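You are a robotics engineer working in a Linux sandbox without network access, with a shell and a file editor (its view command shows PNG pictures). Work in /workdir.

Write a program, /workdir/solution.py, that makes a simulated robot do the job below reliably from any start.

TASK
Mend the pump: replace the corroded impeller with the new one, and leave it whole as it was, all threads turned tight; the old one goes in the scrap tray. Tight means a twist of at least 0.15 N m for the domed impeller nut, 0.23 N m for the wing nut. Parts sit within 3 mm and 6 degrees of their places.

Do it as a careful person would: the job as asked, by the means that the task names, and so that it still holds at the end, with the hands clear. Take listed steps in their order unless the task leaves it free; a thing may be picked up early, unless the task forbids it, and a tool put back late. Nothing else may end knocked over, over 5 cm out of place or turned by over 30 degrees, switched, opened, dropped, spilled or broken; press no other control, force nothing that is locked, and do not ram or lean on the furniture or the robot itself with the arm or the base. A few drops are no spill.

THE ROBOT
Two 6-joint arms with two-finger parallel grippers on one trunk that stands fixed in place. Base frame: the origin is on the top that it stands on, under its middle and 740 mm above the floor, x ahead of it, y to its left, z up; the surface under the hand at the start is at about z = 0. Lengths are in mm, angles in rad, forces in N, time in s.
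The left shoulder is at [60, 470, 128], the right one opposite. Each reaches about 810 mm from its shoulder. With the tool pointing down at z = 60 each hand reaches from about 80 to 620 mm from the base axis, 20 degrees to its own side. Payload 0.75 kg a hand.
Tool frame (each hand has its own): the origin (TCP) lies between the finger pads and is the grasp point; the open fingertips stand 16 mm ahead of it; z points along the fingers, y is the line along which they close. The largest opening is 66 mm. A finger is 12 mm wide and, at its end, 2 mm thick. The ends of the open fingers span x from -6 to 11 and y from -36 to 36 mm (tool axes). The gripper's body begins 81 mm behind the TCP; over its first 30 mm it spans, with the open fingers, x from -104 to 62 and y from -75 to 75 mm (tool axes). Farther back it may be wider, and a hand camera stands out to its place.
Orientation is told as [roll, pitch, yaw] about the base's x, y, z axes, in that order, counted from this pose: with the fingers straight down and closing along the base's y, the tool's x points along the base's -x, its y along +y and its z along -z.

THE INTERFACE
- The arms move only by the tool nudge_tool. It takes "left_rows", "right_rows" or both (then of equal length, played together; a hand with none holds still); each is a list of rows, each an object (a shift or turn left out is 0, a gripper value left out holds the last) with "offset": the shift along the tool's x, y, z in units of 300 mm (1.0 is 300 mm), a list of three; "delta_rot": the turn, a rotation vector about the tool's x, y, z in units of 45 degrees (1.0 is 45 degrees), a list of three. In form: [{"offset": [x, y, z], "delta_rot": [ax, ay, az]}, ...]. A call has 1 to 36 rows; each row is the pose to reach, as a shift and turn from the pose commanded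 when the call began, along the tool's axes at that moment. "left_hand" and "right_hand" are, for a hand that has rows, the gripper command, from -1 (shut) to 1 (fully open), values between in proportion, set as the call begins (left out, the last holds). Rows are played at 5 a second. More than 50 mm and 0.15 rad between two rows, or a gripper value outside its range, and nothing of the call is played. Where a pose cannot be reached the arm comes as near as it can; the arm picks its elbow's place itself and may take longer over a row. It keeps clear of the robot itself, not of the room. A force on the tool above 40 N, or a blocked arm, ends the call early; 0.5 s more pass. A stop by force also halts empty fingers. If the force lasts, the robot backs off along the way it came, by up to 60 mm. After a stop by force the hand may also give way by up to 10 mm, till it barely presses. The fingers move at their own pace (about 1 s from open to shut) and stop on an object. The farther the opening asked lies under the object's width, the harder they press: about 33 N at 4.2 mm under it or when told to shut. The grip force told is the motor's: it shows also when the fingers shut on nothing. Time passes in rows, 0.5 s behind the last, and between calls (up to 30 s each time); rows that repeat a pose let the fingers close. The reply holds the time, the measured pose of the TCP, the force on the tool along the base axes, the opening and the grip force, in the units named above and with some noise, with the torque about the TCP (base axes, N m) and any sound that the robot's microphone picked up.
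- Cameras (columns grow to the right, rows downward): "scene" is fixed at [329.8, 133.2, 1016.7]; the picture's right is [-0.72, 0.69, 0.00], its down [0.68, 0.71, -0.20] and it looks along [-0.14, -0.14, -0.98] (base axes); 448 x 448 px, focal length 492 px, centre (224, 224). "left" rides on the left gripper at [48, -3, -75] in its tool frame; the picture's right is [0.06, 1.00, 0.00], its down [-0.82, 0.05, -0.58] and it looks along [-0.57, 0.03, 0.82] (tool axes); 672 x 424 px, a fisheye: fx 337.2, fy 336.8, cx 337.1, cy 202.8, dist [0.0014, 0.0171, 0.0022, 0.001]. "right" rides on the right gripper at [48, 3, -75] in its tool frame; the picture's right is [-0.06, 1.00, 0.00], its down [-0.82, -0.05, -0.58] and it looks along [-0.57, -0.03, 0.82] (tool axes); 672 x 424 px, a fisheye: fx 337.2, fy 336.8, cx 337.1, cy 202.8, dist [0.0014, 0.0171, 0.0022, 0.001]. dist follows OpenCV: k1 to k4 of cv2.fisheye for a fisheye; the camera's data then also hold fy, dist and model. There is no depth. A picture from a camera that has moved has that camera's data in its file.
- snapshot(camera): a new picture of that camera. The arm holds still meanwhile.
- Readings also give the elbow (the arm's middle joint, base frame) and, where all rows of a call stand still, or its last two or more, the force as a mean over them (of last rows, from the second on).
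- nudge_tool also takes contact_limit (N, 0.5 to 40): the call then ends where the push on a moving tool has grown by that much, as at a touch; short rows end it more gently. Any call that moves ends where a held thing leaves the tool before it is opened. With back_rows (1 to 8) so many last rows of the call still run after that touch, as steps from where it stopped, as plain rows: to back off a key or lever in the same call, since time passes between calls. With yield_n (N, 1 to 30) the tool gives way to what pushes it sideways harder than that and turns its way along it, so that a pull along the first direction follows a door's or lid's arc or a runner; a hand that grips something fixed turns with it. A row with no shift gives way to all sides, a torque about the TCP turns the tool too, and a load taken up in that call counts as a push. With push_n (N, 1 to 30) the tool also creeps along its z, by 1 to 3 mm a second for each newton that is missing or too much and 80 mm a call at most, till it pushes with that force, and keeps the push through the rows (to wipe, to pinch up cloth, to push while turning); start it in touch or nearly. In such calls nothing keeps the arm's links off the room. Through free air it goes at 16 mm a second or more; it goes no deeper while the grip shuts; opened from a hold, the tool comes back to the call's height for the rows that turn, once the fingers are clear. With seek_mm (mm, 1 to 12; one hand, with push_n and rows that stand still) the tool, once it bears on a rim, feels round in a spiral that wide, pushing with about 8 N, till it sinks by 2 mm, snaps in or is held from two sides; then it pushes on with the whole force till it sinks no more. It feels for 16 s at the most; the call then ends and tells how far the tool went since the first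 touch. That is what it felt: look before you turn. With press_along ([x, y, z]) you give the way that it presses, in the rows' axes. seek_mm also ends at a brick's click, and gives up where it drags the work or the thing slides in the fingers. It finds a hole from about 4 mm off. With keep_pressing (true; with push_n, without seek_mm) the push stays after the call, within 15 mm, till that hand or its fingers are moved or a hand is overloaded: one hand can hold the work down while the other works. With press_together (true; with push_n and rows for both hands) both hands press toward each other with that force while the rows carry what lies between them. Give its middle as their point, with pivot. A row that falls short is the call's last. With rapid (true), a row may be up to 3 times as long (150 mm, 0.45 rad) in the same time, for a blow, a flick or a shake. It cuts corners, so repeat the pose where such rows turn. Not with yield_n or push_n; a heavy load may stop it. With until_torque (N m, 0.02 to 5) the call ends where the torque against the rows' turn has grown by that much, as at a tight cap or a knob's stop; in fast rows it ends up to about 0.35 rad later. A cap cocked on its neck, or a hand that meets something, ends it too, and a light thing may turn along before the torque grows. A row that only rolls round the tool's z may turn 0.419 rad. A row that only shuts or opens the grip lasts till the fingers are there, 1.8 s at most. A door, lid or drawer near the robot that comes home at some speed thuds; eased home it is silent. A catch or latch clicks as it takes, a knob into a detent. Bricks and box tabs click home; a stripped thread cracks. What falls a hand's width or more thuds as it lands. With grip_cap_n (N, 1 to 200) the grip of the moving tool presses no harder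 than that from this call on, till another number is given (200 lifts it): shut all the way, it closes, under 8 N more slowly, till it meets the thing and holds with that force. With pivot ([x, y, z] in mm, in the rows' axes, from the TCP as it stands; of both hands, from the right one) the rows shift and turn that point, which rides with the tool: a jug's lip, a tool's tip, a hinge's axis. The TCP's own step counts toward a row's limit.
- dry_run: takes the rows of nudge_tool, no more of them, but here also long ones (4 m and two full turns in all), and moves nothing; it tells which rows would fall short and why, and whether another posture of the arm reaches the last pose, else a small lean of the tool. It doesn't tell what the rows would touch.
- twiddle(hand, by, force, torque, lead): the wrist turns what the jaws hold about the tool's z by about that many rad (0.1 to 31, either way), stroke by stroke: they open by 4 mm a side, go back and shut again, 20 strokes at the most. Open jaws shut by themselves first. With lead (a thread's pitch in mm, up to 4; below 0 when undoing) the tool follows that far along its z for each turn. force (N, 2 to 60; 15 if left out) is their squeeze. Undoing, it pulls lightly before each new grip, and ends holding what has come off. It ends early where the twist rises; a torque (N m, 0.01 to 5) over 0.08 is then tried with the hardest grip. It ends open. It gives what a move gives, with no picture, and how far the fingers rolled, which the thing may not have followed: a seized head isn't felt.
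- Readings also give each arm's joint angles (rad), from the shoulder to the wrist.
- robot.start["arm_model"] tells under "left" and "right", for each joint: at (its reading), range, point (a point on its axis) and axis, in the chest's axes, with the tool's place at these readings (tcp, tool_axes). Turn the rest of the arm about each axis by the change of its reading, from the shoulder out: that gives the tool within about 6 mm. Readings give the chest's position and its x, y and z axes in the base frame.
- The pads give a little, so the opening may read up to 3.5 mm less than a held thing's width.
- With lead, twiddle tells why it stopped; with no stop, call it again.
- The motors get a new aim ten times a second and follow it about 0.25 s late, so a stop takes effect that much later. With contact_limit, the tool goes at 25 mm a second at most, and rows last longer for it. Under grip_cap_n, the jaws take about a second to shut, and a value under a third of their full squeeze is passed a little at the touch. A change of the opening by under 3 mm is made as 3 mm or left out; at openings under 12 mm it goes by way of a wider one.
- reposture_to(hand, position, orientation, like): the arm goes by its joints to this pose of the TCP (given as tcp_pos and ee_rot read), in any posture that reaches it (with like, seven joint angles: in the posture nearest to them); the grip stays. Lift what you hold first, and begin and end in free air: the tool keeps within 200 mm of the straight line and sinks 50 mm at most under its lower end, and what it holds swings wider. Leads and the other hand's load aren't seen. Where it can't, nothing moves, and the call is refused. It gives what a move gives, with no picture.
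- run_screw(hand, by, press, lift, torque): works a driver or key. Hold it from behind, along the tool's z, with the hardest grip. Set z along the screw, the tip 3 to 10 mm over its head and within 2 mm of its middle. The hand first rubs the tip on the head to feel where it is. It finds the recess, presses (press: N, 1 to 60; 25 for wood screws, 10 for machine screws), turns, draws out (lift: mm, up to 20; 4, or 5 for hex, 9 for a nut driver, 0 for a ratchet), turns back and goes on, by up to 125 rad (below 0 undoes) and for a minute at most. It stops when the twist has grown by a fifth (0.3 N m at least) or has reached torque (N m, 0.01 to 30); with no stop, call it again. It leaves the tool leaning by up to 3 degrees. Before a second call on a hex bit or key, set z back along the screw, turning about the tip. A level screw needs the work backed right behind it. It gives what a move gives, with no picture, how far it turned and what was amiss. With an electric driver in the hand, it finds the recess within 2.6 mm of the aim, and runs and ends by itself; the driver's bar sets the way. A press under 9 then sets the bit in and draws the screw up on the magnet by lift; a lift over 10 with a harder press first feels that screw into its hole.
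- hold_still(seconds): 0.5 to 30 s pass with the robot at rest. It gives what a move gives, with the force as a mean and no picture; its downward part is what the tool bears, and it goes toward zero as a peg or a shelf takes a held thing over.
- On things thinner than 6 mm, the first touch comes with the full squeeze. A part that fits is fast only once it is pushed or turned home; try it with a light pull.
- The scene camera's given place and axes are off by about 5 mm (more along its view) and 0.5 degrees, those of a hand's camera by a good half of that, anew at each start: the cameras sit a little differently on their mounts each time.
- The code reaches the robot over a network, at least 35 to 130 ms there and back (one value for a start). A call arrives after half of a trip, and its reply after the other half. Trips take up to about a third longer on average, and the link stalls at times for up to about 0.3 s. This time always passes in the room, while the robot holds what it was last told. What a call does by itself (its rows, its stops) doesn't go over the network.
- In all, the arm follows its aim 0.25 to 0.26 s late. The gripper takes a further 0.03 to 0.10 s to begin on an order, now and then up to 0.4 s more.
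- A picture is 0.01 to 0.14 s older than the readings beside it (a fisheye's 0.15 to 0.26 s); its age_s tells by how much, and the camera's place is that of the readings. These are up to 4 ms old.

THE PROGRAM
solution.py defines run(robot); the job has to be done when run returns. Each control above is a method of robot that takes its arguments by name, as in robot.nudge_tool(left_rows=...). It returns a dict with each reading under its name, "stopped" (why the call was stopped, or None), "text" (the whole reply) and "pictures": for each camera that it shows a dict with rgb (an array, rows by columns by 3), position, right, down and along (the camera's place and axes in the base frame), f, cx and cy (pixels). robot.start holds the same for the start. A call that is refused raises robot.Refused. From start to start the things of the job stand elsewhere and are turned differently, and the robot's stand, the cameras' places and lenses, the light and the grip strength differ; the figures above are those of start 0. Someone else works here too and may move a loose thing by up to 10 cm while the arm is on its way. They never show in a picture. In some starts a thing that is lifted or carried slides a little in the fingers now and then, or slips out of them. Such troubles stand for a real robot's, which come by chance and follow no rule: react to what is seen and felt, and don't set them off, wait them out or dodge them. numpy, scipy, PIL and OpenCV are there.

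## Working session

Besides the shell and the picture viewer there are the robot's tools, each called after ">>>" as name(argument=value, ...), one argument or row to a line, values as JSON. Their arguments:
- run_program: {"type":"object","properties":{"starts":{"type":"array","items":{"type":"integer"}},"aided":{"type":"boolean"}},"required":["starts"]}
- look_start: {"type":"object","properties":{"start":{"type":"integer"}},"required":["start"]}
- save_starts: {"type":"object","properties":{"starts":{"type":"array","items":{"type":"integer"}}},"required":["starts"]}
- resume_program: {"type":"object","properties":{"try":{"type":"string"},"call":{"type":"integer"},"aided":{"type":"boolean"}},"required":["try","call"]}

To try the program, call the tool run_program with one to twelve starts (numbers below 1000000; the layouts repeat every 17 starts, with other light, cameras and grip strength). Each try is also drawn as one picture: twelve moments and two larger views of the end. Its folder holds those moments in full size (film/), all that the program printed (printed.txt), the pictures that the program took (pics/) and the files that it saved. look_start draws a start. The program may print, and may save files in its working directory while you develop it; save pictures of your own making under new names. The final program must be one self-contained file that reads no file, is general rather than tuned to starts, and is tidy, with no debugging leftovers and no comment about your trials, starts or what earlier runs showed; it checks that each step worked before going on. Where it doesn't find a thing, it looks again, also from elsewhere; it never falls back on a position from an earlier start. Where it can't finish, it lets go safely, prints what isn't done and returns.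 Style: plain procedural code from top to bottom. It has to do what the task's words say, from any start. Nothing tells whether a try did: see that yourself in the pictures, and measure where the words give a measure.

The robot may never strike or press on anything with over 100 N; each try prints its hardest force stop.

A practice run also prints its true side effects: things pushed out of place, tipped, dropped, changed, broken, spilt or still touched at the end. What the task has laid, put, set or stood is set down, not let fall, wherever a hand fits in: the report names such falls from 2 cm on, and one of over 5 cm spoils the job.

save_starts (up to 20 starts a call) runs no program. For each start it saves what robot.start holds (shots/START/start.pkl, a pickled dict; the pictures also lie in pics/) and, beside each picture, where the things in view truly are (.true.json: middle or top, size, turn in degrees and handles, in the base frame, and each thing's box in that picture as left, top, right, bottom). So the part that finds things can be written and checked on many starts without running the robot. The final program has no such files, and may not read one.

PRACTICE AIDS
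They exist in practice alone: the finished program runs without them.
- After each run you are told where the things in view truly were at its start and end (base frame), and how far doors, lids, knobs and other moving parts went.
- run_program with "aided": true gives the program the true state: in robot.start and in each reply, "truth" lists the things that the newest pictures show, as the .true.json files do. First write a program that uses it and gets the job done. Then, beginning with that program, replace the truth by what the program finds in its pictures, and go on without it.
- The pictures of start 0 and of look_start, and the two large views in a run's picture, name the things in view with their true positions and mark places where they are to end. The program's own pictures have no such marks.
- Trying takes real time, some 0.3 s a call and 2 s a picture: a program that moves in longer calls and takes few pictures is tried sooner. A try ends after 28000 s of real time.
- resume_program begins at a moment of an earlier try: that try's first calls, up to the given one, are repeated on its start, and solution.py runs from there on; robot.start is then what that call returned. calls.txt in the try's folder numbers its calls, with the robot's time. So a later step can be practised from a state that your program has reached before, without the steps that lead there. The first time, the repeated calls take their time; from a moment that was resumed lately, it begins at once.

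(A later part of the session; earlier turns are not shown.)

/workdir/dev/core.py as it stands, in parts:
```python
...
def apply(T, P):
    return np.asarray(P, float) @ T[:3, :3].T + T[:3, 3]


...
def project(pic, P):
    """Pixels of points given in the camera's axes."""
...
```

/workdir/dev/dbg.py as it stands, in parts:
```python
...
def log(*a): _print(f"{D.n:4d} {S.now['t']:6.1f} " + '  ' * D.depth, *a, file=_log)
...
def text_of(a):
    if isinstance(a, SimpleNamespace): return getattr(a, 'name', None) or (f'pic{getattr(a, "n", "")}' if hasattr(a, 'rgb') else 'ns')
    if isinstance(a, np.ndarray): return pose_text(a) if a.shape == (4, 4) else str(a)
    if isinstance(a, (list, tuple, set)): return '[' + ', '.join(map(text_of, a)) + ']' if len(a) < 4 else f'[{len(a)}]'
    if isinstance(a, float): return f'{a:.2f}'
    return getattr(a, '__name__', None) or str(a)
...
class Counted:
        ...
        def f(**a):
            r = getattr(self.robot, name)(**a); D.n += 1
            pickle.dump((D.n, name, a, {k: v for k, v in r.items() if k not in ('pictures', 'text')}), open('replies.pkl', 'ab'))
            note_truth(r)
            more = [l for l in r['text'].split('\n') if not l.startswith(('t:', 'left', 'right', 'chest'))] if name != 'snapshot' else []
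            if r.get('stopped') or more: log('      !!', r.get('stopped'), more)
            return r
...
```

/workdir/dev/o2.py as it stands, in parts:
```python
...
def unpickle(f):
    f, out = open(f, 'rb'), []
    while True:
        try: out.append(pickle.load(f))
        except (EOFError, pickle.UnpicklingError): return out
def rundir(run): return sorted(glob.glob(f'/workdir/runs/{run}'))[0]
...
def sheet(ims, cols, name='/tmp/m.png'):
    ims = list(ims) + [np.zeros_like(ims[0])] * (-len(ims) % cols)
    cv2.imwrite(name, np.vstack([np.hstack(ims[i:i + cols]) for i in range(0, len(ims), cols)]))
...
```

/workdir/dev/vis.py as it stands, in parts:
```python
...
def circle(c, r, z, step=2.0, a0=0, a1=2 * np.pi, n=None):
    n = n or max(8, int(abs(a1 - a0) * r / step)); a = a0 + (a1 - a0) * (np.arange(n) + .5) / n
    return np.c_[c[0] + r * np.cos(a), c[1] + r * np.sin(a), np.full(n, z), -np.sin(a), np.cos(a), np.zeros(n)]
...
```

View /workdir/runs/025_start6/film.png

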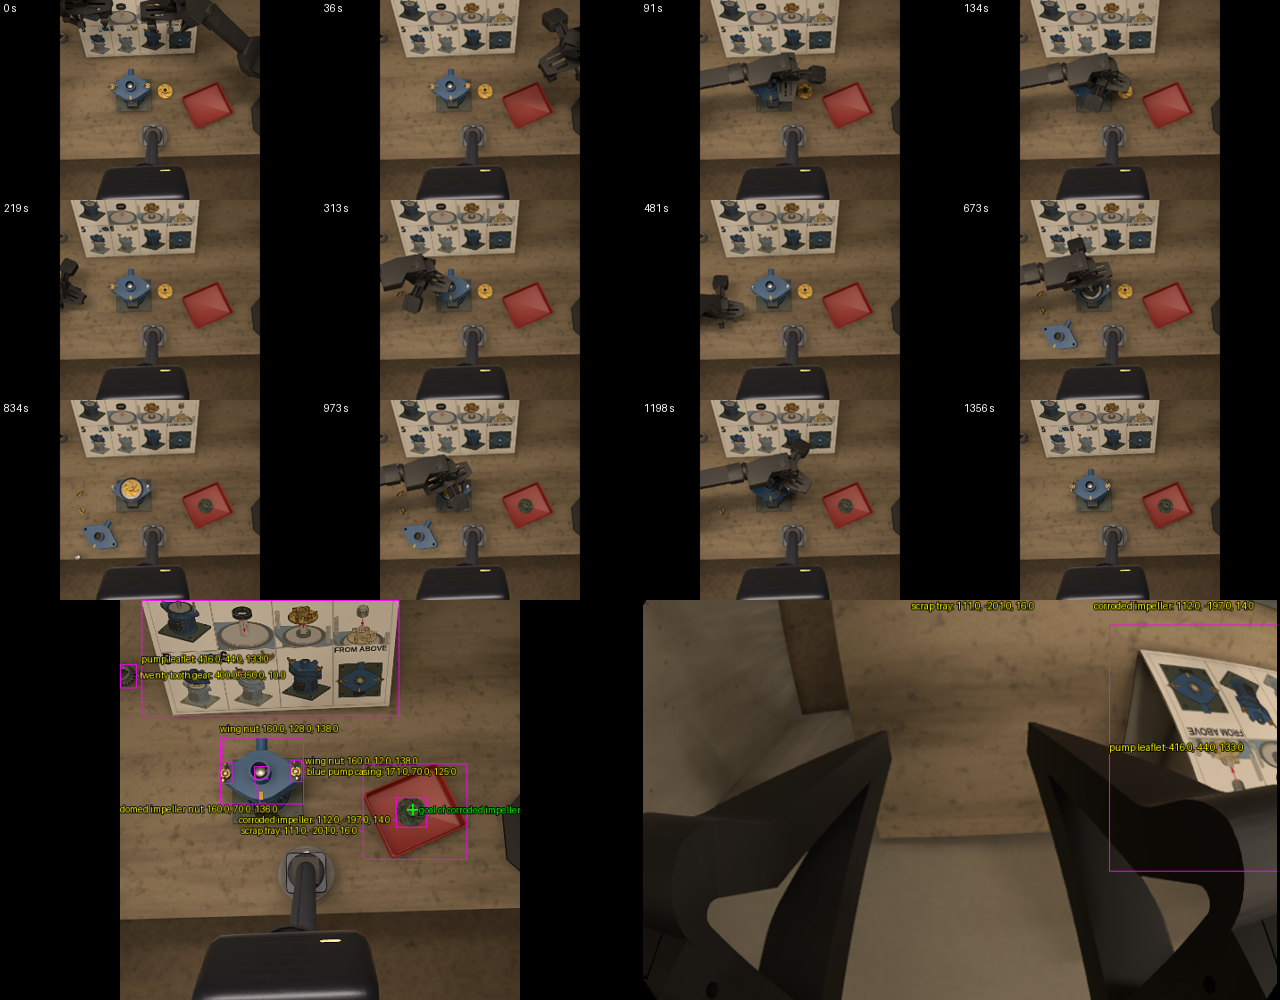

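```bash
cd /workdir; cat runs/025_start6/printed.txt | tail -5; wc -l runs/025_start*/log.txt; awk '$1<=125' runs/025_start6/log.txt | cut -c1-210 | grep -v "TRUTH \(pump\|twenty\|scrap\)" | head -150
```

```text
[247] Mishap: it does not stand where it was put.
[561] Mishap: the pump cannot be made out.
[566] Mishap: the pump cannot be made out.
[777] The pump is mended.
end t 1356.0 calls 777 cpu 50
   508 runs/025_start0/log.txt
  1625 runs/025_start6/log.txt
  2133 total
   0    0.0        TRUTH new impeller (174.0, -48.0, 10.0, 167.0, 0)
   0    0.0        TRUTH blue pump casing (172.0, 70.0, 125.0, -90.0, 0)
   0    0.0        TRUTH domed impeller nut (160.0, 70.0, 136.0, -90.0, 0)
   0    0.0        TRUTH wing nut (160.0, 128.0, 138.0, -90.0, 0)
   0    0.0        TRUTH wing nut (160.0, 12.0, 138.0, -90.0, 0)
   0    0.0  ======== step 0 survey cpu 1
   0    0.0    fit pump pic score 0.96 n 132 [314.  169.6 294.8] yaw -0.2 lean 1.1 off 
   0    0.0    fit pump pic score 0.95 n 132 [280.4 -54.7 302.2] yaw 0.4 lean 1.3 off 
   1    2.7  - travel left [310.  399.5 320. ] yaw -0.0 lean 0.0 => {'stopped': None, 'text': "t: 2.7\nleft_tcp_pos: [306.7, 400.2, 319.4]\nleft_ee_rot: [-0.012, 0.003, 0.004]\nleft_wrist_force: [1.0, -0.9, 1.0
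   2    5.7  - travel right [ 310.  -399.5  320. ] yaw -0.0 lean 0.0 => {'stopped': None, 'text': "t: 5.7\nleft_tcp_pos: [306.5, 400.2, 319.2]\nleft_ee_rot: [-0.012, 0.003, 0.004]\nleft_wrist_force: [2.2, -0.9,
   4    9.0  - travel left [150. 235. 320.] yaw 66.0 lean 0.0 66 => {'stopped': None, 'text': "t: 9.0\nleft_tcp_pos: [152.1, 232.2, 318.3]\nleft_ee_rot: [-0.017, -0.012, 1.145]\nleft_wrist_force: [-0.2, 2.2, -2
   6   13.1  - travel left [150. 235. 320.] yaw -24.0 lean 0.0 66 => {'stopped': None, 'text': "t: 13.1\nleft_tcp_pos: [147.4, 235.7, 321.4]\nleft_ee_rot: [0.004, 0.0, -0.415]\nleft_wrist_force: [0.7, -0.8, -1.
   8   17.2  - travel left [150. 235. 320.] yaw -114.0 lean 0.0 66 => {'stopped': None, 'text': "t: 17.2\nleft_tcp_pos: [150.0, 235.5, 320.7]\nleft_ee_rot: [-0.003, 0.002, -1.986]\nleft_wrist_force: [-0.7, 0.5,
  10   21.3  - travel left [150. 235. 320.] yaw 156.0 lean 0.0 66 => {'stopped': None, 'text': "t: 21.3\nleft_tcp_pos: [149.4, 234.8, 320.2]\nleft_ee_rot: [0.002, 0.002, 2.716]\nleft_wrist_force: [0.4, -1.5, 0.
  12   29.1  - travel left [310.  399.5 320. ] yaw -0.0 lean 0.0 => {'stopped': None, 'text': "t: 29.1\nleft_tcp_pos: [309.4, 401.8, 320.3]\nleft_ee_rot: [-0.019, 0.007, 0.005]\nleft_wrist_force: [-2.0, 1.3, -1
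  13   32.3  - travel right [ 150. -235.  320.] yaw -66.0 lean 0.0 66 => {'stopped': None, 'text': "t: 32.3\nleft_tcp_pos: [309.8, 401.8, 320.8]\nleft_ee_rot: [-0.021, 0.005, 0.005]\nleft_wrist_force: [-0.7, 0.
  15   36.4  - travel right [ 150. -235.  320.] yaw 24.0 lean 0.0 66 => {'stopped': None, 'text': "t: 36.4\nleft_tcp_pos: [310.0, 401.6, 321.5]\nleft_ee_rot: [-0.021, 0.003, 0.005]\nleft_wrist_force: [0.0, 0.2,
  17   40.5  - travel right [ 150. -235.  320.] yaw 114.0 lean 0.0 66 => {'stopped': None, 'text': "t: 40.5\nleft_tcp_pos: [310.4, 401.6, 321.8]\nleft_ee_rot: [-0.021, 0.002, 0.007]\nleft_wrist_force: [-0.3, 1.
  19   44.5  - travel right [ 150. -235.  320.] yaw -156.0 lean 0.0 66 => {'stopped': None, 'text': "t: 44.5\nleft_tcp_pos: [310.5, 402.0, 322.0]\nleft_ee_rot: [-0.021, 0.002, 0.007]\nleft_wrist_force: [-0.5, 0
  21   52.3  - travel right [ 310.  -399.5  320. ] yaw -0.0 lean 0.0 => {'stopped': None, 'text': "t: 52.3\nleft_tcp_pos: [310.9, 402.0, 322.2]\nleft_ee_rot: [-0.023, 0.0, 0.009]\nleft_wrist_force: [-0.7, 0.3, 
  21   52.3    fit pump pic7 score 0.43 n 270 [181.4 101.1  14.4] yaw 94.4 lean 2.7 off 
  21   52.3    fit pump pic9 score 0.53 n 349 [186.3  98.4  -0.7] yaw 92.8 lean 0.6 off 
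  21   52.3    fit pump pic18 score 0.39 n 335 [177.4  48.   10.8] yaw -0.4 lean 1.7 off 
  21   52.3    fit pump pic9 score 0.67 n 354 [186.6  96.5  -6.6] yaw 94.6 lean 2.5 off 
  21   52.3    fit pump pic7 score 0.63 n 270 [187.3  96.9  -6.8] yaw 94.7 lean 2.8 off [-0.4 -0.6 -0.3 -0.  -0.4  0.1]
  21   52.3    fit pump pic18 score 0.72 n 429 [180.8  67.5  -6. ] yaw 89.2 lean 2.1 off 
  21   52.3    fit TRAY pic3 score 0.71 n 216 [ 104.2 -202.    -1.8] yaw 112.3 lean 0.5 off 
  21   52.3    fit TRAY pic7 score 0.58 n 117 [ 115.3 -190.     5.2] yaw 111.1 lean 0.9 off 
  21   52.3    fit TRAY pic9 score 0.59 n 181 [ 114.9 -194.8    1.2] yaw 110.6 lean 0.9 off 
  21   52.3    fit TRAY pic14 score 0.74 n 110 [ 111.6 -200.9   -4.8] yaw 111.2 lean 0.9 off 
  21   52.3    fit TRAY pic16 score 0.64 n 132 [ 110.2 -202.5   -6.9] yaw 111.1 lean 0.4 off 
  21   52.3    fit TRAY pic18 score 0.55 n 170 [ 113.5 -201.1   -3.2] yaw 110.9 lean 1.3 off 
  21   52.3    fit TRAY pic20 score 0.61 n 153 [ 112.8 -201.2   -1. ] yaw 111.1 lean 0.6 off 
  21   52.3  - find scrap tray [9] => True 
  21   52.3    fit IMPELLER pic3 score 0.54 n 299 [513.6   1.6   2.3] yaw 39.0 lean 0.2 off 
  21   52.3    fit IMPELLER pic3 score 0.77 n 291 [167.2 -46.3   1.4] yaw 41.8 lean 0.3 off 
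  21   52.3    fit IMPELLER pic16 score 0.68 n 174 [174.7 -51.8   3.8] yaw 50.0 lean 0.2 off 
  21   52.3    fit IMPELLER pic18 score 0.64 n 297 [176.4 -49.7   2. ] yaw 49.9 lean 0.3 off 
  21   52.3  - find new impeller [9] => True 
  21   52.3  > inspect new impeller
  22   61.1    - travel right [167.1 -46.3  79. ] yaw 90.0 lean 0.0 42 => {'stopped': None, 'text': "t: 61.1\nleft_tcp_pos: [311.1, 401.9, 322.2]\nleft_ee_rot: [-0.023, 0.0, 0.009]\nleft_wrist_force: [0.0, -0.3
  23   61.1      fit IMPELLER pic23 score 0.58 n 301 [172.2 -46.    3.6] yaw 47.7 lean 0.7 off 
  23   61.1    - keyed_side pic23 [172.2 -46.    3.6] yaw 47.7 lean 0.7 => [172.2 -46.    3.6] yaw 167.7 lean 0.7 
  23   61.1    - see_on_bench pic23 new impeller => True 
  23   61.1  ======== step 1 lay_aside wing nut cpu 6
  23   61.1  - free_spot casing [left] => [ 60. 240.   0.] 
  23   61.1  - free_spot wing nut [left] => [190. 280.   0.] 
  23   61.1  > unscrew wing nut
  24   66.5    - travel right [ 310.  -399.5  320. ] yaw -0.0 lean 0.0 => {'stopped': None, 'text': "t: 66.5\nleft_tcp_pos: [311.3, 401.9, 322.2]\nleft_ee_rot: [-0.023, 0.0, 0.01]\nleft_wrist_force: [0.3, 1.0, 
  25   70.1    - travel left [163.6  13.6 191. ] yaw -42.8 lean 0.0 41 => {'stopped': None, 'text': "t: 70.1\nleft_tcp_pos: [166.4, 18.4, 188.1]\nleft_ee_rot: [0.064, 0.0, -0.676]\nleft_wrist_force: [-2.3, 3.6,
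  26   70.1          TRUTH corroded impeller (160.0, 70.0, 117.0, -90.0, 0)
  26   70.1      fit pump pic26 score 0.65 n 221 [162.9  70.5   2.7] yaw -91.0 lean 0.5 off [ 1.4 -2.5  2.7  0.5  0.1 -0.3]
  26   70.1      fit WING_NUT pic26 score 0.69 n 190 [163.6  10.6 127.7] yaw -91.4 lean 0.1 off 
  26   70.1    - sweep wing nut -1.60 => -1.66 
  27   73.9    - travel left [164.2  10.5 174. ] yaw -94.9 lean 0.0 => {'stopped': None, 'text': "t: 73.9\nleft_tcp_pos: [172.0, 19.9, 170.4]\nleft_ee_rot: [0.019, 0.049, -1.559]\nleft_wrist_force: [0.6, -3.4, 
  28   73.9      fit pump pic28 score 0.75 n 117 [165.5  68.3   0.3] yaw -91.0 lean 0.1 off [0.2 0.  0.3 0.1 0.  0.1]
  34   80.9    - trim left [164.1  10.3 146. ] yaw -94.9 lean 0.0 0.60 => None | miss [-0.6  0.3 -0.2 -0.   0.2  0.1]
  35   80.9          TRUTH blue pump casing (171.0, 70.0, 125.0, -90.0, 0)
  35   82.5    - shut_on wing nut left => None l [164.    9.5 146.4] yaw -95.1 lean 0.1 q6 -0.22 F [0.8, -1.0, 2.4] T [-0.01, 0.05, 0.01] w 15.8 g 31.7
  36   82.5          TRUTH wing nut (160.0, 12.0, 138.0, -22.0, 0)
  36   85.2    - stroke wing nut -1.20 0.12 => 0.06 left 0.38pi l [164.3   9.8 146.6] yaw -26.7 lean 0.2 q6 0.97 F [0.9, -0.7, 1.7] T [0.07, -0.1, -0.06] w 15.8 g 32.3
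  37   85.2      fit WING_NUT pic37 score 0.69 n 74 [163.2  10.  127.9] yaw 54.6 lean 0.2 off 
  39   89.6  PRINT Mishap: the fingers closed to 31.0 mm instead of 15.7.
  39   89.6  > back_off
  41   93.4  - free_spot casing [left] => [ 20. 200.   0.] 
  41   93.4  - free_spot wing nut [left] => [180. 270.   0.] 
  41   93.4  > unscrew wing nut
  42   96.6    - travel left [164.1  10.3 191.2] yaw -42.9 lean 0.0 41 => {'stopped': None, 'text': "t: 96.6\nleft_tcp_pos: [167.7, 19.4, 188.1]\nleft_ee_rot: [0.052, 0.02, -0.658]\nleft_wrist_force: [-0.6, -0.
  43   96.6      fit pump pic43 score 0.64 n 231 [165.5  68.6   0.2] yaw -91.2 lean 0.2 off [-0.  -0.2  0.2  0.2  0.1 -0.2]
  43   96.6      fit WING_NUT pic43 score 0.67 n 184 [163.3  10.3 128.1] yaw -24.4 lean 0.2 off 
  43   96.6    - sweep wing nut -0.43 => 2.72 
  44  103.6    - travel left [164.1  10.1 174.2] yaw 155.6 lean 0.0 => {'stopped': None, 'text': "t: 103.6\nleft_tcp_pos: [170.3, 20.8, 172.8]\nleft_ee_rot: [-0.058, 0.009, 2.806]\nleft_wrist_force: [0.8, -3.4,
  45  103.6      fit pump pic45 score 0.63 n 200 [166.2  69.1   0.2] yaw -91.2 lean 0.4 off [-0.8  0.2  0.2  0.4  0.1 -0.1]
  47  106.7    - trim left [163.9  10.3 146.2] yaw 155.6 lean 0.0 0.60 => None | miss [ 0.   0.1 -0.8  0.1  0.  -0.3]
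  48  108.2    - shut_on wing nut left => None l [163.6   9.8 147. ] yaw 155.7 lean 0.2 q6 -2.13 F [0.1, -1.6, -0.3] T [0.06, 0.01, 0.0] w 15.5 g 32.0
  49  108.2          TRUTH wing nut (160.0, 12.0, 138.0, 46.0, 0)
  49  111.0    - stroke wing nut -1.20 0.12 => 0.03 left 0.76pi l [163.6   9.7 147.3] yaw -135.9 lean 0.3 q6 -0.94 F [0.4, 0.4, 0.3] T [-0.05, -0.1, -0.03] w 15.5 g 32.1
  50  111.0          TRUTH wing nut (160.0, 128.0, 138.0, -90.0, 0)
  50  111.0      fit WING_NUT pic50 score 0.65 n 72 [164.   10.3 127.8] yaw -60.9 lean 0.2 off 
  52  114.6    - shut_on wing nut left => None l [163.6   9.9 147.3] yaw -118.2 lean 0.2 q6 -0.63 F [0.6, -0.9, -0.1] T [0.04, 0.05, 0.03] w 15.8 g 32.3
  53  114.6          TRUTH wing nut (160.0, 12.0, 139.0, 139.0, 0)
  53  116.2    - stroke wing nut -1.64 => 0.08 left 1.29pi l [163.5   9.9 147.6] yaw -25.1 lean 0.2 q6 1.00 F [0.6, -1.4, 0.5] T [0.14, -0.16, -0.08] w 15.8 g 32.1
  55  121.2    - shut_on wing nut left => None l [163.4  10.  148. ] yaw 156.9 lean 0.1 q6 -2.11 F [1.0, 0.4, 0.2] T [-0.12, 0.08, -0.06] w 15.8 g 31.9
  56  121.2          TRUTH wing nut (160.0, 12.0, 139.0, -42.0, 0)
  56  123.5    - stroke wing nut -3.14 => 0.07 left 2.70pi l [164.    9.8 148.3] yaw -23.7 lean 0.3 q6 1.02 F [0.9, -0.7, 1.8] T [0.11, -0.12, -0.07] w 15.8 g 32.1
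  57  123.5          TRUTH wing nut (160.0, 12.0, 139.0, -41.0, 0)
  58  126.7          TRUTH wing nut (160.0, 128.0, 138.0, -90.0, 0)
  58  128.3    - shut_on wing nut left => None l [163.2  10.1 148.5] yaw 156.9 lean 0.1 q6 -2.11 F [0.8, -1.0, -0.8] T [0.04, 0.02, 0.01] w 15.8 g 32.3
  59  128.3          TRUTH wing nut (160.0, 12.0, 140.0, 138.0, 0)
  59  130.8    - stroke wing nut -3.14 => 0.07 left 3.70pi l [164.1   9.7 149.3] yaw -23.4 lean 0.4 q6 1.03 F [1.1, -0.2, 0.3] T [0.0, -0.15, -0.07] w 15.8 g 31.6
  61  135.1    - trim left [163.9  10.3 148.3] yaw 155.6 lean 0.0 0.70 => None | miss [-0.4  0.6 -0.6  0.1  0.1  0.1]
  62  136.7    - shut_on wing nut left => None l [163.3  10.  149.4] yaw 155.6 lean 0.2 q6 -2.13 F [-1.1, 1.3, 0.6] T [0.04, 0.05, 0.02] w 15.8 g 32.2
  63  136.7          TRUTH wing nut (160.0, 12.0, 141.0, -43.0, 0)
  63  139.1    - stroke wing nut -3.14 => 0.07 left 4.70pi l [163.9   9.8 149.8] yaw -25.4 lean 0.2 q6 0.99 F [-0.4, 0.0, -1.1] T [0.09, -0.08, -0.07] w 15.8 g 32.2
  65  144.0    - shut_on wing nut left => None l [163.7   9.9 150. ] yaw 156.9 lean 0.2 q6 -2.11 F [0.8, -1.7, -0.7] T [0.0, -0.02, -0.01] w 15.8 g 32.3
  66  144.0          TRUTH wing nut (160.0, 12.0, 141.0, 136.0, 0)
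  66  146.4    - stroke wing nut -3.14 => 0.09 left 5.70pi l [164.    9.8 150.4] yaw -23.7 lean 0.3 q6 1.02 F [0.0, -0.6, 1.0] T [0.11, -0.12, -0.09] w 15.8 g 32.5
  67  146.4          TRUTH wing nut (160.0, 128.0, 138.0, -90.0, 0)
  68  151.3    - shut_on wing nut left => None l [164.3   9.7 150.6] yaw 156.8 lean 0.3 q6 -2.11 F [0.8, 1.5, 0.6] T [0.01, -0.04, -0.04] w 15.8 g 32.3
  69  151.3          TRUTH wing nut (160.0, 12.0, 142.0, -45.0, 0)
  69  153.7    - stroke wing nut -3.14 => 0.03 left 6.70pi l [163.4  10.  151.2] yaw -23.9 lean 0.2 q6 1.02 F [0.6, 0.7, 0.7] T [0.06, -0.13, -0.03] w 15.8 g 31.5
  71  158.7    - shut_on wing nut left => None l [163.6   9.9 151.4] yaw 157.4 lean 0.3 q6 -2.10 F [0.8, -1.0, 0.2] T [-0.05, 0.05, -0.05] w 15.8 g 32.3
  72  158.7          TRUTH wing nut (160.0, 12.0, 143.0, 134.0, 0)
  72  161.1    - stroke wing nut -3.14 => 0.05 left 7.70pi l [164.1  10.  152.1] yaw -23.1 lean 0.2 q6 1.03 F [0.9, -0.5, 2.0] T [0.14, -0.11, -0.05] w 15.8 g 32.4
  73  161.1          TRUTH wing nut (160.0, 12.0, 143.0, 135.0, 0)
  74  164.4          TRUTH wing nut (160.0, 128.0, 138.0, -90.0, 0)
  74  166.0    - shut_on wing nut left => None l [163.2  10.4 152.1] yaw 156.8 lean 0.2 q6 -2.11 F [1.9, -1.1, 1.1] T [-0.04, 0.09, -0.04] w 15.8 g 31.9
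  75  166.0          TRUTH wing nut (160.0, 12.0, 143.0, -46.0, 0)
  75  168.5    - stroke wing nut -3.14 => 0.06 left 8.70pi l [164.4   9.8 152.8] yaw -23.2 lean 0.4 q6 1.03 F [0.7, -1.3, 0.2] T [0.07, -0.16, -0.06] w 15.8 g 31.6
  77  173.4    - shut_on wing nut left => None l [162.4  10.4 152.5] yaw 156.8 lean 0.5 q6 -2.11 F [0.2, 0.5, -0.4] T [-0.04, -0.03, 0.0] w 15.8 g 32.3
  78  173.4          TRUTH wing nut (160.0, 12.0, 144.0, 133.0, 0)
  78  175.8    - stroke wing nut -3.14 => 0.06 left 9.70pi l [165.    9.4 152.8] yaw -23.7 lean 0.4 q6 1.02 F [1.4, -1.9, -0.5] T [-0.03, -0.1, -0.06] w 15.8 g 31.6
  79  175.8          TRUTH wing nut (160.0, 12.0, 144.0, 134.0, 0)
  80  179.2          TRUTH wing nut (160.0, 128.0, 138.0, -90.0, 0)
  80  180.8    - shut_on wing nut left => None l [163.5  10.  152.7] yaw 157.0 lean 0.6 q6 -2.11 F [0.5, -2.6, -0.6] T [0.04, -0.06, 0.01] w 15.8 g 32.1
  81  180.8          TRUTH wing nut (160.0, 12.0, 144.0, -47.0, 0)
  81  183.2    - stroke wing nut -3.14 => 0.08 left 10.70pi l [164.    9.8 153.5] yaw -23.4 lean 0.4 q6 1.02 F [0.9, -1.6, -0.2] T [-0.08, -0.14, -0.08] w 15.8 g 31.7
  83  188.1    - shut_on wing nut left => None l [163.2  10.3 153.6] yaw 157.0 lean 0.7 q6 -2.11 F [0.5, -0.5, 0.2] T [0.01, -0.01, -0.03] w 15.8 g 32.0
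  84  188.1          TRUTH wing nut (160.0, 12.0, 145.0, 132.0, 0)
  84  190.6    - stroke wing nut -3.14 => 0.08 left 11.70pi l [164.9   9.6 154.3] yaw -22.9 lean 0.5 q6 1.03 F [0.8, -1.4, 0.5] T [0.03, -0.18, -0.08] w 15.8 g 32.2
  86  192.8    - comes_away left => False | l [164.8   9.5 154.3] yaw -22.8 lean 0.6 q6 1.03 F [0.0, 0.9, -0.1] T [0.13, -0.15, 0.0] w 15.8 g 32.0
  88  197.7    - shut_on wing nut left => None l [164.4   9.7 154.2] yaw 156.5 lean 0.8 q6 -2.12 F [-0.2, 0.3, -0.8] T [-0.01, 0.03, -0.02] w 15.8 g 31.6
  89  197.7          TRUTH wing nut (160.0, 12.0, 146.0, -49.0, 0)
  89  200.1    - stroke wing nut -3.14 => 0.05 left 12.70pi l [163.4   9.7 154.6] yaw -24.2 lean 0.7 q6 1.01 F [0.5, -0.4, 0.8] T [-0.01, 0.0, -0.05] w 15.8 g 31.8
  90  200.1          TRUTH wing nut (160.0, 128.0, 138.0, -90.0, 0)
  90  200.1          TRUTH wing nut (160.0, 13.0, 149.0, -48.0, 1)
  90  201.5    - comes_away left => True | l [163.3  10.5 157.7] yaw -23.5 lean 0.8 q6 1.02 F [-0.2, 0.9, -1.7] T [-0.02, -0.04, -0.04] w 15.8 g 31.3
  91  201.5          TRUTH wing nut (160.0, 13.0, 157.0, -48.0, 1)
  92  203.3      fit WING_NUT pic92 score 0.24 n 153 [162.7   9.4 148. ] yaw -23.7 lean 1.2 off [-0.  -1.1  0.4 -0.1  0.3 -0.2]
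  92  203.3      fit WING_NUT pic92 score 0.32 n 154 [163.4  10.4 145.8] yaw -21.9 lean 3.4 off 
  92  203.3  - best_target wing nut [12] => [180. 270.   0.] yaw -30.0 lean 0.0 
  92  203.3  > put_aside wing nut [left]
  92  203.3    - free_spot casing [left] => [ 20. 200.   0.] 
  92  203.3    - free_spot wing nut [left] => [180. 270.   0.] 
  92  203.3    - best_target wing nut [12] => [180. 270.   0.] yaw -30.0 lean 0.0 
  92  203.3    > hover wing nut [180. 270.   0.] yaw -30.0 lean 0.0 70
  93  203.3            TRUTH wing nut (173.0, 274.0, 78.0, -54.0, 1)
  93  207.8      - travel left [180. 270.  89.] yaw -30.0 lean 0.0 => {'stopped': None, 'text': "t: 207.8\nleft_tcp_pos: [180.2, 282.3, 87.8]\nleft_ee_rot: [0.04, 0.009, -0.448]\nleft_wrist_force: [-0.2, 0.1, -
  94  207.8            TRUTH wing nut (160.0, 128.0, 138.0, -90.0, 0)
  94  207.8        fit WING_NUT pic94 score 0.27 n 147 [178.5 271.7  68.1] yaw -29.9 lean 0.7 off [-0.5  0.  -0.5  0.3 -0.3 -0.1]
  94  207.8        fit WING_NUT pic94 score 0.36 n 143 [174.1 266.3  65.3] yaw -32.8 lean 16.1 off 
  94  207.8    > set_down wing nut [180. 270.   0.] yaw -30.0 lean 0.0
  94  207.8      > hover wing nut [180. 270.   0.] yaw -30.0 lean 0.0 14
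  95  207.8              TRUTH wing nut (175.0, 278.0, 28.0, -52.0, 17)
  95  211.6        - travel left [178.8 278.1  35.9] yaw -26.8 lean 16.4 => {'stopped': None, 'text': "t: 211.6\nleft_tcp_pos: [181.9, 284.5, 37.2]\nleft_ee_rot: [0.026, -0.288, -0.4]\nleft_wrist_force: [0.1, -
  96  211.6          fit WING_NUT pic96 score 0.33 n 86 [179.3 264.1  16.5] yaw -29.9 lean 0.2 off [ 1.2 -3.3  1.   0.3 -0.  -0.2]
  96  211.6          fit WING_NUT pic96 score 0.48 n 88 [181.4 264.   14. ] yaw -29.8 lean 3.0 off 
  97  211.6            TRUTH wing nut (176.0, 283.0, 20.0, -51.0, 17)
  98  213.4            TRUTH wing nut (177.0, 284.0, 15.0, -51.0, 16)
  99  214.8            TRUTH wing nut (160.0, 128.0, 138.0, -90.0, 0)
```

```bash
cd /workdir; cat > dev/lg.sh <<'E'
#!/bin/sh
# lg.sh run from to [grep -v pattern]
awk -v a=$2 -v b=$3 '$1>=a && $1<=b' /workdir/runs/$1/log.txt | sed -E "s/\{'stopped.*\} \|/|/; s/  +/ /g" | grep -v "TRUTH \(pump\|twenty\|scrap\)\|free_spot\|${4:-zzzz}" | cut -c1-${W:-170}
E
chmod +x dev/lg.sh; sed -i "s/    if isinstance(a, float): return f'{a:.2f}'/    if isinstance(a, float): return f'{a:.2f}'\n    if isinstance(a, dict): return ''/" dev/dbg.py
dev/lg.sh 025_start6 99 112; echo; dev/lg.sh 025_start6 214 256 "TRUTH wing nut (160.0, 12"
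```

```text
 99 214.8 TRUTH wing nut (160.0, 128.0, 138.0, -90.0, 0)
 99 214.8 TRUTH wing nut (179.0, 282.0, 12.0, -52.0, 12)
 100 216.2 TRUTH wing nut (180.0, 281.0, 11.0, -53.0, 4)
 101 217.8 TRUTH wing nut (180.0, 281.0, 11.0, -53.0, 3)
 101 219.3 - press left 4.50 => None | l [183.4 279.8 19.4] yaw -26.8 lean 17.3 q6 1.01 F [-1.1, 5.1, 17.5] T [0.16, -0.01, 0.04] w 15.8 g 31.9
 101 219.3 > release wing nut
 102 219.3 TRUTH wing nut (160.0, 128.0, 138.0, -90.0, 0)
 103 220.3 TRUTH wing nut (180.0, 281.0, 11.0, -53.0, 0)
 105 223.5 fit WING_NUT pic105 score 0.29 n 182 [189.2 276.1 -4. ] yaw -29.8 lean 0.4 off [-1.5 9.7 -0.6 0.3 -0.2 0.2]
 105 223.5 - see_on_bench pic105 wing nut => False 
 105 223.5 PRINT Mishap: it does not stand where it was put.
 105 223.5 > back_off
 107 227.8 > hunt wing nut
 108 233.1 - travel left [178.7 237.8 225. ] yaw 76.7 lean 0.0 66 => | l [175.4 236.7 224.4] yaw 76.1 lean 0.2 q6 2.52 F [-0.1, 1.4, -1.6] T [-0.01, 0.01, -0.05] w 65.9 g
 109 233.1 fit WING_NUT pic109 score 0.73 n 197 [188.2 279.3 -0.3] yaw 125.2 lean 0.3 off 
 109 233.1 - find wing nut [pic109] => True 
 109 233.1 > inspect wing nut
 110 239.8 - travel left [188.2 279.2 67.5] yaw -60.0 lean 0.0 41 => | l [188.4 279.8 68.1] yaw -60.0 lean 0.1 q6 0.01 F [0.4, -0.1, 1.0] T [-0.03, 0.0, 0.02] w 40.7 g 0.
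 111 239.8 fit WING_NUT pic111 score 0.61 n 184 [186.5 278.4 -1.3] yaw -55.3 lean 0.2 off 
 111 239.8 - see_on_bench pic111 wing nut => True 
 111 239.8 - plan wing nut [12] [left] => [left, [ 0. 0. 19.] yaw -0.0 lean 0.0] 
 111 239.8 > take wing nut left [ 0. 0. 19.] yaw -0.0 lean 0.0
 112 241.2 - travel left [186.5 278.4 72.7] yaw -55.3 lean 0.0 41 => | l [187. 276.4 73.3] yaw -55.4 lean 0.3 q6 0.11 F [0.1, 0.7, -1.3] T [-0.03, -0.01, -0.01] w 40.7 g 

 214 433.4 - stroke wing nut -3.14 => 0.06 left 10.01pi l [165.3 126. 152. ] yaw -65.8 lean 0.1 q6 0.21 F [-0.2, -1.6, 0.9] T [0.03, -0.07, -0.06] w 15.5 g 31.7
 216 438.2 - shut_on wing nut left => None l [165.1 126.6 152.3] yaw 116.1 lean 0.2 q6 -2.90 F [-0.4, 0.4, -0.4] T [-0.09, 0.07, -0.03] w 15.8 g 32.0
 217 438.2 TRUTH wing nut (173.0, 271.0, 11.0, -58.0, 0)
 217 440.6 - stroke wing nut -3.14 => 0.07 left 11.01pi l [165.7 125.7 153. ] yaw -64.5 lean 0.3 q6 0.23 F [-0.5, 0.7, 0.4] T [0.03, -0.11, -0.07] w 15.8 g 31.5
 219 445.5 - shut_on wing nut left => None l [165.7 125.5 153.2] yaw 116.7 lean 0.2 q6 -2.89 F [-0.8, 1.7, 0.8] T [0.01, 0.1, -0.07] w 15.8 g 31.8
 220 447.9 - stroke wing nut -3.14 => 0.03 left 12.01pi l [165.2 126.6 153.5] yaw -64.2 lean 0.2 q6 0.24 F [-0.6, 2.2, -0.2] T [0.03, -0.01, -0.03] w 15.8 g 32.0
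 221 449.3 - comes_away left => True | l [165.3 126.3 156.7] yaw -63.8 lean 0.2 q6 0.25 F [-0.4, 0.7, -1.2] T [-0.02, -0.02, -0.03] w 15.8 g 32.3
 222 449.3 TRUTH wing nut (173.0, 271.0, 11.0, -58.0, 0)
 223 451.1 fit WING_NUT pic223 score 0.39 n 158 [165.1 125.8 147.4] yaw -60.0 lean 0.6 off [-0.2 -0.1 1. 0.3 -0.5 3.8]
 223 451.1 fit WING_NUT pic223 score 0.35 n 154 [165.3 125.5 147.7] yaw -62.9 lean 4.4 off 
 223 451.1 - best_target wing nut [12] => [110. 260. 0.] yaw -0.0 lean 0.0 
 223 451.1 > put_aside wing nut [left]
 223 451.1 - best_target wing nut [12] => [110. 260. 0.] yaw -0.0 lean 0.0 
 223 451.1 > hover wing nut [110. 260. 0.] yaw -0.0 lean 0.0 70
 224 451.1 TRUTH wing nut (102.0, 260.0, 80.0, 23.0, 1)
 224 455.9 - travel left [110.3 260.1 88. ] yaw -3.8 lean 0.6 => | l [108.2 259. 88.1] yaw -4.2 lean 0.7 q6 1.34 F [-1.7, -0.1, 1.6] T [0.02, -0.02, 0.02] w 15.8 g 31.7
 225 455.9 TRUTH wing nut (102.0, 261.0, 80.0, 23.0, 1)
 225 455.9 fit WING_NUT pic225 score 0.39 n 159 [108.1 258.7 69.9] yaw -1.8 lean 0.7 off [ 0. 0.2 -0.1 -0.3 -0.5 -1.3]
 225 455.9 fit WING_NUT pic225 score 0.40 n 163 [108.6 258.7 69.5] yaw -2.0 lean 2.2 off 
 225 455.9 > set_down wing nut [110. 260. 0.] yaw -0.0 lean 0.0
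 225 455.9 > hover wing nut [110. 260. 0.] yaw -0.0 lean 0.0 14
 226 455.9 TRUTH wing nut (107.0, 261.0, 25.0, 26.0, 1)
 226 455.9 TRUTH wing nut (173.0, 271.0, 11.0, -58.0, 0)
 226 458.0 - travel left [110.3 259.9 32. ] yaw -2.5 lean 1.1 => | l [113.2 259.6 33. ] yaw -1.8 lean 1.1 q6 1.34 F [0.3, -0.1, 0.9] T [0.06, 0.0, -0.03] w 15.8 g 31.9
 227 458.0 fit WING_NUT pic227 score 0.31 n 159 [113.4 259.4 14.5] yaw 0.3 lean 0.3 off [ 0.3 -0. -0.5 -0.1 -0.2 -0.3]
 227 458.0 fit WING_NUT pic227 score 0.36 n 74 [119.6 269.2 21.1] yaw 1.4 lean 19.7 off 
 228 458.0 TRUTH wing nut (104.0, 255.0, 13.0, 25.0, 11)
 229 460.4 !! stopped in row 3 (left hand): the force on the tool passed its limit at 44 N (the readings are from after the stop); the commanded pose is now the measured 
 229 461.4 PRINT Mishap: stopped in row 3 (left hand): the force on the tool passed its limit at 44 N (the readings are from after the stop); the commanded pose is now th
 229 461.4 > back_off
 230 461.4 TRUTH wing nut (103.0, 255.0, 62.0, 25.0, 11)
 230 461.4 !! None ['stops so far: 1, the hardest at 44 N']
 230 464.2 - best_target wing nut [12] => [110. 260. 0.] yaw -0.0 lean 0.0 
 230 464.2 > put_aside wing nut [left]
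 230 464.2 - best_target wing nut [12] => [110. 260. 0.] yaw -0.0 lean 0.0 
 230 464.2 > hover wing nut [110. 260. 0.] yaw -0.0 lean 0.0 70
 231 464.2 TRUTH wing nut (96.0, 252.0, 71.0, 25.0, 10)
 231 464.2 TRUTH wing nut (173.0, 271.0, 11.0, -58.0, 0)
 231 464.2 !! None ['stops so far: 1, the hardest at 44 N']
 231 465.4 - travel left [100.1 249.5 78.5] yaw -1.8 lean 18.7 => | l [ 98.7 249.8 78.1] yaw -2.0 lean 18.6 q6 1.88 F [0.7, 0.1, -2.7] T [-0.02, -0.05, 0.02] w 15.8 g 32.
 232 465.4 fit WING_NUT pic232 score 0.52 n 28 [108.4 262.9 70.8] yaw -0.2 lean 0.4 off [-0. 3.2 1.2 -0.3 0. 0. ]
 232 465.4 fit WING_NUT pic232 score 0.62 n 28 [109.6 263. 70.9] yaw -1.4 lean 15.9 off 
 232 465.4 > set_down wing nut [110. 260. 0.] yaw -0.0 lean 0.0
 232 465.4 > hover wing nut [110. 260. 0.] yaw -0.0 lean 0.0 14
 233 465.4 TRUTH wing nut (101.0, 248.0, 16.0, 26.0, 7)
 233 465.4 !! None ['stops so far: 1, the hardest at 44 N']
 233 469.6 - travel left [101.7 246.1 23.9] yaw -1.7 lean 4.4 => | l [105.6 246.3 23.3] yaw -1.5 lean 4.1 q6 1.51 F [0.4, -0.2, 1.5] T [0.04, 0.03, -0.05] w 15.8 g 32.0
 234 469.6 fit WING_NUT pic234 score 0.30 n 72 [116.5 256.9 14.5] yaw -0.2 lean 0.4 off [ 2.5 -2.9 0.9 0. -0. -0.4]
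 234 469.6 fit WING_NUT pic234 score 0.35 n 75 [118.1 257.1 12.4] yaw -4.7 lean 2.4 off 
 235 469.6 TRUTH wing nut (100.0, 248.0, 11.0, 26.0, 2)
 235 469.6 !! None ['stops so far: 1, the hardest at 44 N']
 236 471.3 TRUTH wing nut (100.0, 248.0, 11.0, 27.0, 2)
 236 471.3 TRUTH wing nut (173.0, 271.0, 11.0, -58.0, 0)
 236 471.3 !! None ['stops so far: 1, the hardest at 44 N']
 236 472.7 - press left 4.50 => None | l [104.2 245.7 17.4] yaw -1.1 lean 4.4 q6 1.54 F [0.5, 7.9, 24.3] T [0.0, 0.01, -0.02] w 15.8 g 32.4
 236 472.7 PRINT Mishap: it does not come to stand.
 236 472.7 > back_off
 237 472.7 TRUTH wing nut (96.0, 245.0, 59.0, 26.0, 2)
 237 472.7 !! None ['stops so far: 1, the hardest at 44 N']
 237 475.5 - best_target wing nut [12] => [110. 260. 0.] yaw -0.0 lean 0.0 
 237 475.5 > put_aside wing nut [left]
 237 475.5 - best_target wing nut [12] => [110. 260. 0.] yaw -0.0 lean 0.0 
 237 475.5 > hover wing nut [110. 260. 0.] yaw -0.0 lean 0.0 70
 238 475.5 TRUTH wing nut (95.0, 245.0, 72.0, 26.0, 3)
 238 475.5 !! None ['stops so far: 1, the hardest at 44 N']
 238 476.8 - travel left [101.7 246.1 79.9] yaw -1.7 lean 4.4 => | l [ 99.2 242.7 78.2] yaw -1.5 lean 4.4 q6 1.52 F [-0.6, 0.4, -1.4] T [-0.04, -0.01, -0.01] w 15.8 g 32.
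 239 476.8 fit WING_NUT pic239 score 0.56 n 25 [110.2 257.8 70.7] yaw 0.2 lean 0.3 off [ 2.6 1.1 2.2 -0.3 -0.1 0. ]
 239 476.8 fit WING_NUT pic239 score 0.74 n 24 [112.9 258.1 66.7] yaw 1.1 lean 6.1 off 
 239 476.8 > set_down wing nut [110. 260. 0.] yaw -0.0 lean 0.0
 239 476.8 > hover wing nut [110. 260. 0.] yaw -0.0 lean 0.0 14
 240 476.8 TRUTH wing nut (91.0, 248.0, 18.0, 25.0, 8)
 240 476.8 TRUTH wing nut (173.0, 271.0, 11.0, -58.0, 0)
 240 476.8 !! None ['stops so far: 1, the hardest at 44 N']
 240 478.9 - travel left [ 95.3 244.3 23.5] yaw -1.9 lean 10.3 => | l [ 95.4 245.9 24.6] yaw -2.4 lean 10.4 q6 1.67 F [0.1, -0.7, 1.4] T [0.0, 0.0, -0.01] w 15.8 g 33.0
 241 478.9 fit WING_NUT pic241 score 0.63 n 24 [110.3 261.2 15.3] yaw -0.5 lean 0.4 off [0.2 0. 0.1 0. 0.1 0. ]
 241 478.9 fit WING_NUT pic241 score 0.69 n 24 [112.1 261.6 14. ] yaw -1.1 lean 7.8 off 
 242 478.9 TRUTH wing nut (91.0, 247.0, 12.0, 26.0, 5)
 242 478.9 !! None ['stops so far: 1, the hardest at 44 N']
 243 480.6 TRUTH wing nut (91.0, 246.0, 11.0, 26.0, 4)
 243 480.6 !! None ['stops so far: 1, the hardest at 44 N']
 243 481.9 - press left 4.50 => None | l [ 96.1 244.2 17.4] yaw -1.8 lean 4.9 q6 1.48 F [-1.4, 5.6, 21.4] T [-0.03, -0.05, 0.06] w 15.8 g 32.2
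 243 481.9 > release wing nut
 244 481.9 !! None ['stops so far: 1, the hardest at 44 N']
 245 482.9 TRUTH wing nut (91.0, 246.0, 11.0, 26.0, 0)
 245 482.9 TRUTH wing nut (173.0, 271.0, 11.0, -58.0, 0)
 245 482.9 !! None ['stops so far: 1, the hardest at 44 N']
 246 484.7 !! None ['stops so far: 1, the hardest at 44 N']
 247 486.5 fit WING_NUT pic247 score 0.12 n 178 [109.5 255.4 2.3] yaw 3.9 lean 0.0 off [-1.3 -4.6 -1.6 0. -0. 3.7]
 247 486.5 - see_on_bench pic247 wing nut => False 
 247 486.5 PRINT Mishap: it does not stand where it was put.
 247 486.5 > back_off
 248 486.5 !! None ['stops so far: 1, the hardest at 44 N']
 249 488.1 !! None ['stops so far: 1, the hardest at 44 N']
 249 490.9 > hunt wing nut
 250 490.9 !! None ['stops so far: 1, the hardest at 44 N']
 250 494.9 - travel left [ 95.1 234.4 225. ] yaw 58.6 lean 0.0 66 => | l [ 92.2 230.7 224.8] yaw 57.8 lean 0.4 q6 2.53 F [0.6, 0.2, -0.3] T [-0.05, 0.02, -0.02] w 65.9 g 
 251 494.9 fit WING_NUT pic251 score 0.72 n 170 [ 99. 245.5 -1.2] yaw 24.5 lean 0.4 off 
 251 494.9 - find wing nut [pic251] => True 
 251 494.9 > inspect wing nut
 252 494.9 !! None ['stops so far: 1, the hardest at 44 N']
 252 502.1 - travel left [ 99.1 245.5 67.5] yaw -90.0 lean 0.0 41 => | l [ 99. 248.2 69.1] yaw -90.5 lean 0.5 q6 -0.09 F [-0.4, -0.7, 1.0] T [0.02, 0.03, 0.06] w 40.7 g 0
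 253 502.1 fit WING_NUT pic253 score 0.59 n 191 [ 97.4 245.3 0.7] yaw 24.3 lean 0.2 off 
 253 502.1 - see_on_bench pic253 wing nut => True 
 253 502.1 - plan wing nut [12] [left] => [left, [ 0. 0. 19.] yaw 180.0 lean 0.0] 
 253 502.1 > take wing nut left [ 0. 0. 19.] yaw 180.0 lean 0.0
 254 502.1 !! None ['stops so far: 1, the hardest at 44 N']
 254 507.9 - travel left [ 97.4 245.3 74.7] yaw -155.7 lean 0.0 41 => | l [ 93.9 242.8 73.9] yaw -156.5 lean 0.2 q6 -1.23 F [-0.2, -0.9, 0.4] T [0.01, 0.01, -0.05] w 40.7
 255 507.9 fit WING_NUT pic255 score 0.62 n 188 [ 97.7 245. -0.5] yaw 25.4 lean 0.1 off [ 0.1 -0.4 -1.2 0.1 -0.1 1.1]
 255 507.9 - see_on_bench pic255 wing nut => True 
 256 507.9 !! None ['stops so far: 1, the hardest at 44 N']
 256 509.7 - travel left [ 97.7 245. 32.5] yaw -154.6 lean 0.0 41 => | l [ 98.8 246.1 32.7] yaw -154.1 lean 0.2 q6 -1.20 F [0.7, -1.1, 0.5] T [0.03, 0.0, -0.01] w 40.7 g 
```

```bash
cd /workdir/dev; cat >> o2.py <<'E'
def pictures(run):
    out = {}
    for r in unpickle(rundir(run) + '/pics.pkl'):
        p = SimpleNamespace(**r); p.grain = p.tints = None
        p.file = None if 'jpg' in r else glob.glob(rundir(run) + f'/pics/{p.n:03d}_*.png')[0]
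        p.name = f'{run}:{getattr(p, "n", len(out))}'; out[getattr(p, 'n', len(out))] = p
        if 'jpg' in r: p.rgb = cv2.imdecode(r['jpg'], 1); ready(p)
    return out if p.file else list(out.values())
def ready(p):
    if p.file: p.rgb = np.ascontiguousarray(cv2.imread(p.file)[:, :, ::-1])
    p.tones = cv2.GaussianBlur(16 * np.sqrt(p.rgb.astype(np.float32) + 4), (0, 0), 0.7)
    return p
def state(run, n):
    """The state at the start of the step that holds call n."""
    st = [s for s in unpickle(rundir(run) + '/states.pkl') if s[0] <= n][-1]; vars(S).update(st[2]); return st[:2]
E
cat > vf.py <<'E'
"""vf.py run half n...: the fits of these pictures"""
from o2 import *
run, half = sys.argv[1], float(sys.argv[2]); pics = pictures(run); fits = unpickle(rundir(run) + '/fits.pkl'); ims = []
size = 320
for n in map(int, sys.argv[3:]):
    p = ready(pics[n])
    for k, name, T, edges, score in [f for f in fits if f[0] == n]:
        c = apply(T, edges[:, :3].mean(0)); uv = project(p, c)[0]; s = size / (2 * (half if name not in ('pump', 'TRAY', 'CASING') else 85) * p.f[0] / norm(c))
        A = np.array([[s, 0, size / 2 - s * uv[0]], [0, s, size / 2 - s * uv[1]]])
        im = cv2.warpAffine(np.ascontiguousarray(p.rgb[:, :, ::-1]), A, (size, size), flags=cv2.INTER_CUBIC)
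        for u, v in project(p, apply(T, edges[:, :3])) @ A[:, :2].T + A[:, 2]: cv2.circle(im, (int(round(u)), int(round(v))), 1, (0, 255, 0), -1)
        cv2.putText(im, f'{n} {name} {score:.2f} {len(edges)}', (2, 14), 0, .5, (255, 255, 255)); ims.append(im)
sheet(ims, 5)
E
python vf.py 025_start6 26 26 37 50 92 94 96
```

```text
Traceback (most recent call last):
  File "/workdir/dev/vf.py", line 3, in <module>
    run, half = sys.argv[1], float(sys.argv[2]); pics = pictures(run); fits = unpickle(rundir(run) + '/fits.pkl'); ims = []
                                                        ~~~~~~~~^^^^^
  File "/workdir/dev/o2.py", line 46, in pictures
    p.file = None if 'jpg' in r else glob.glob(rundir(run) + f'/pics/{p.n:03d}_*.png')[0]
                                     ~~~~~~~~~~~~~~~~~~~~~~~~~~~~~~~~~~~~~~~~~~~~~~~~~^^^
IndexError: list index out of range
```

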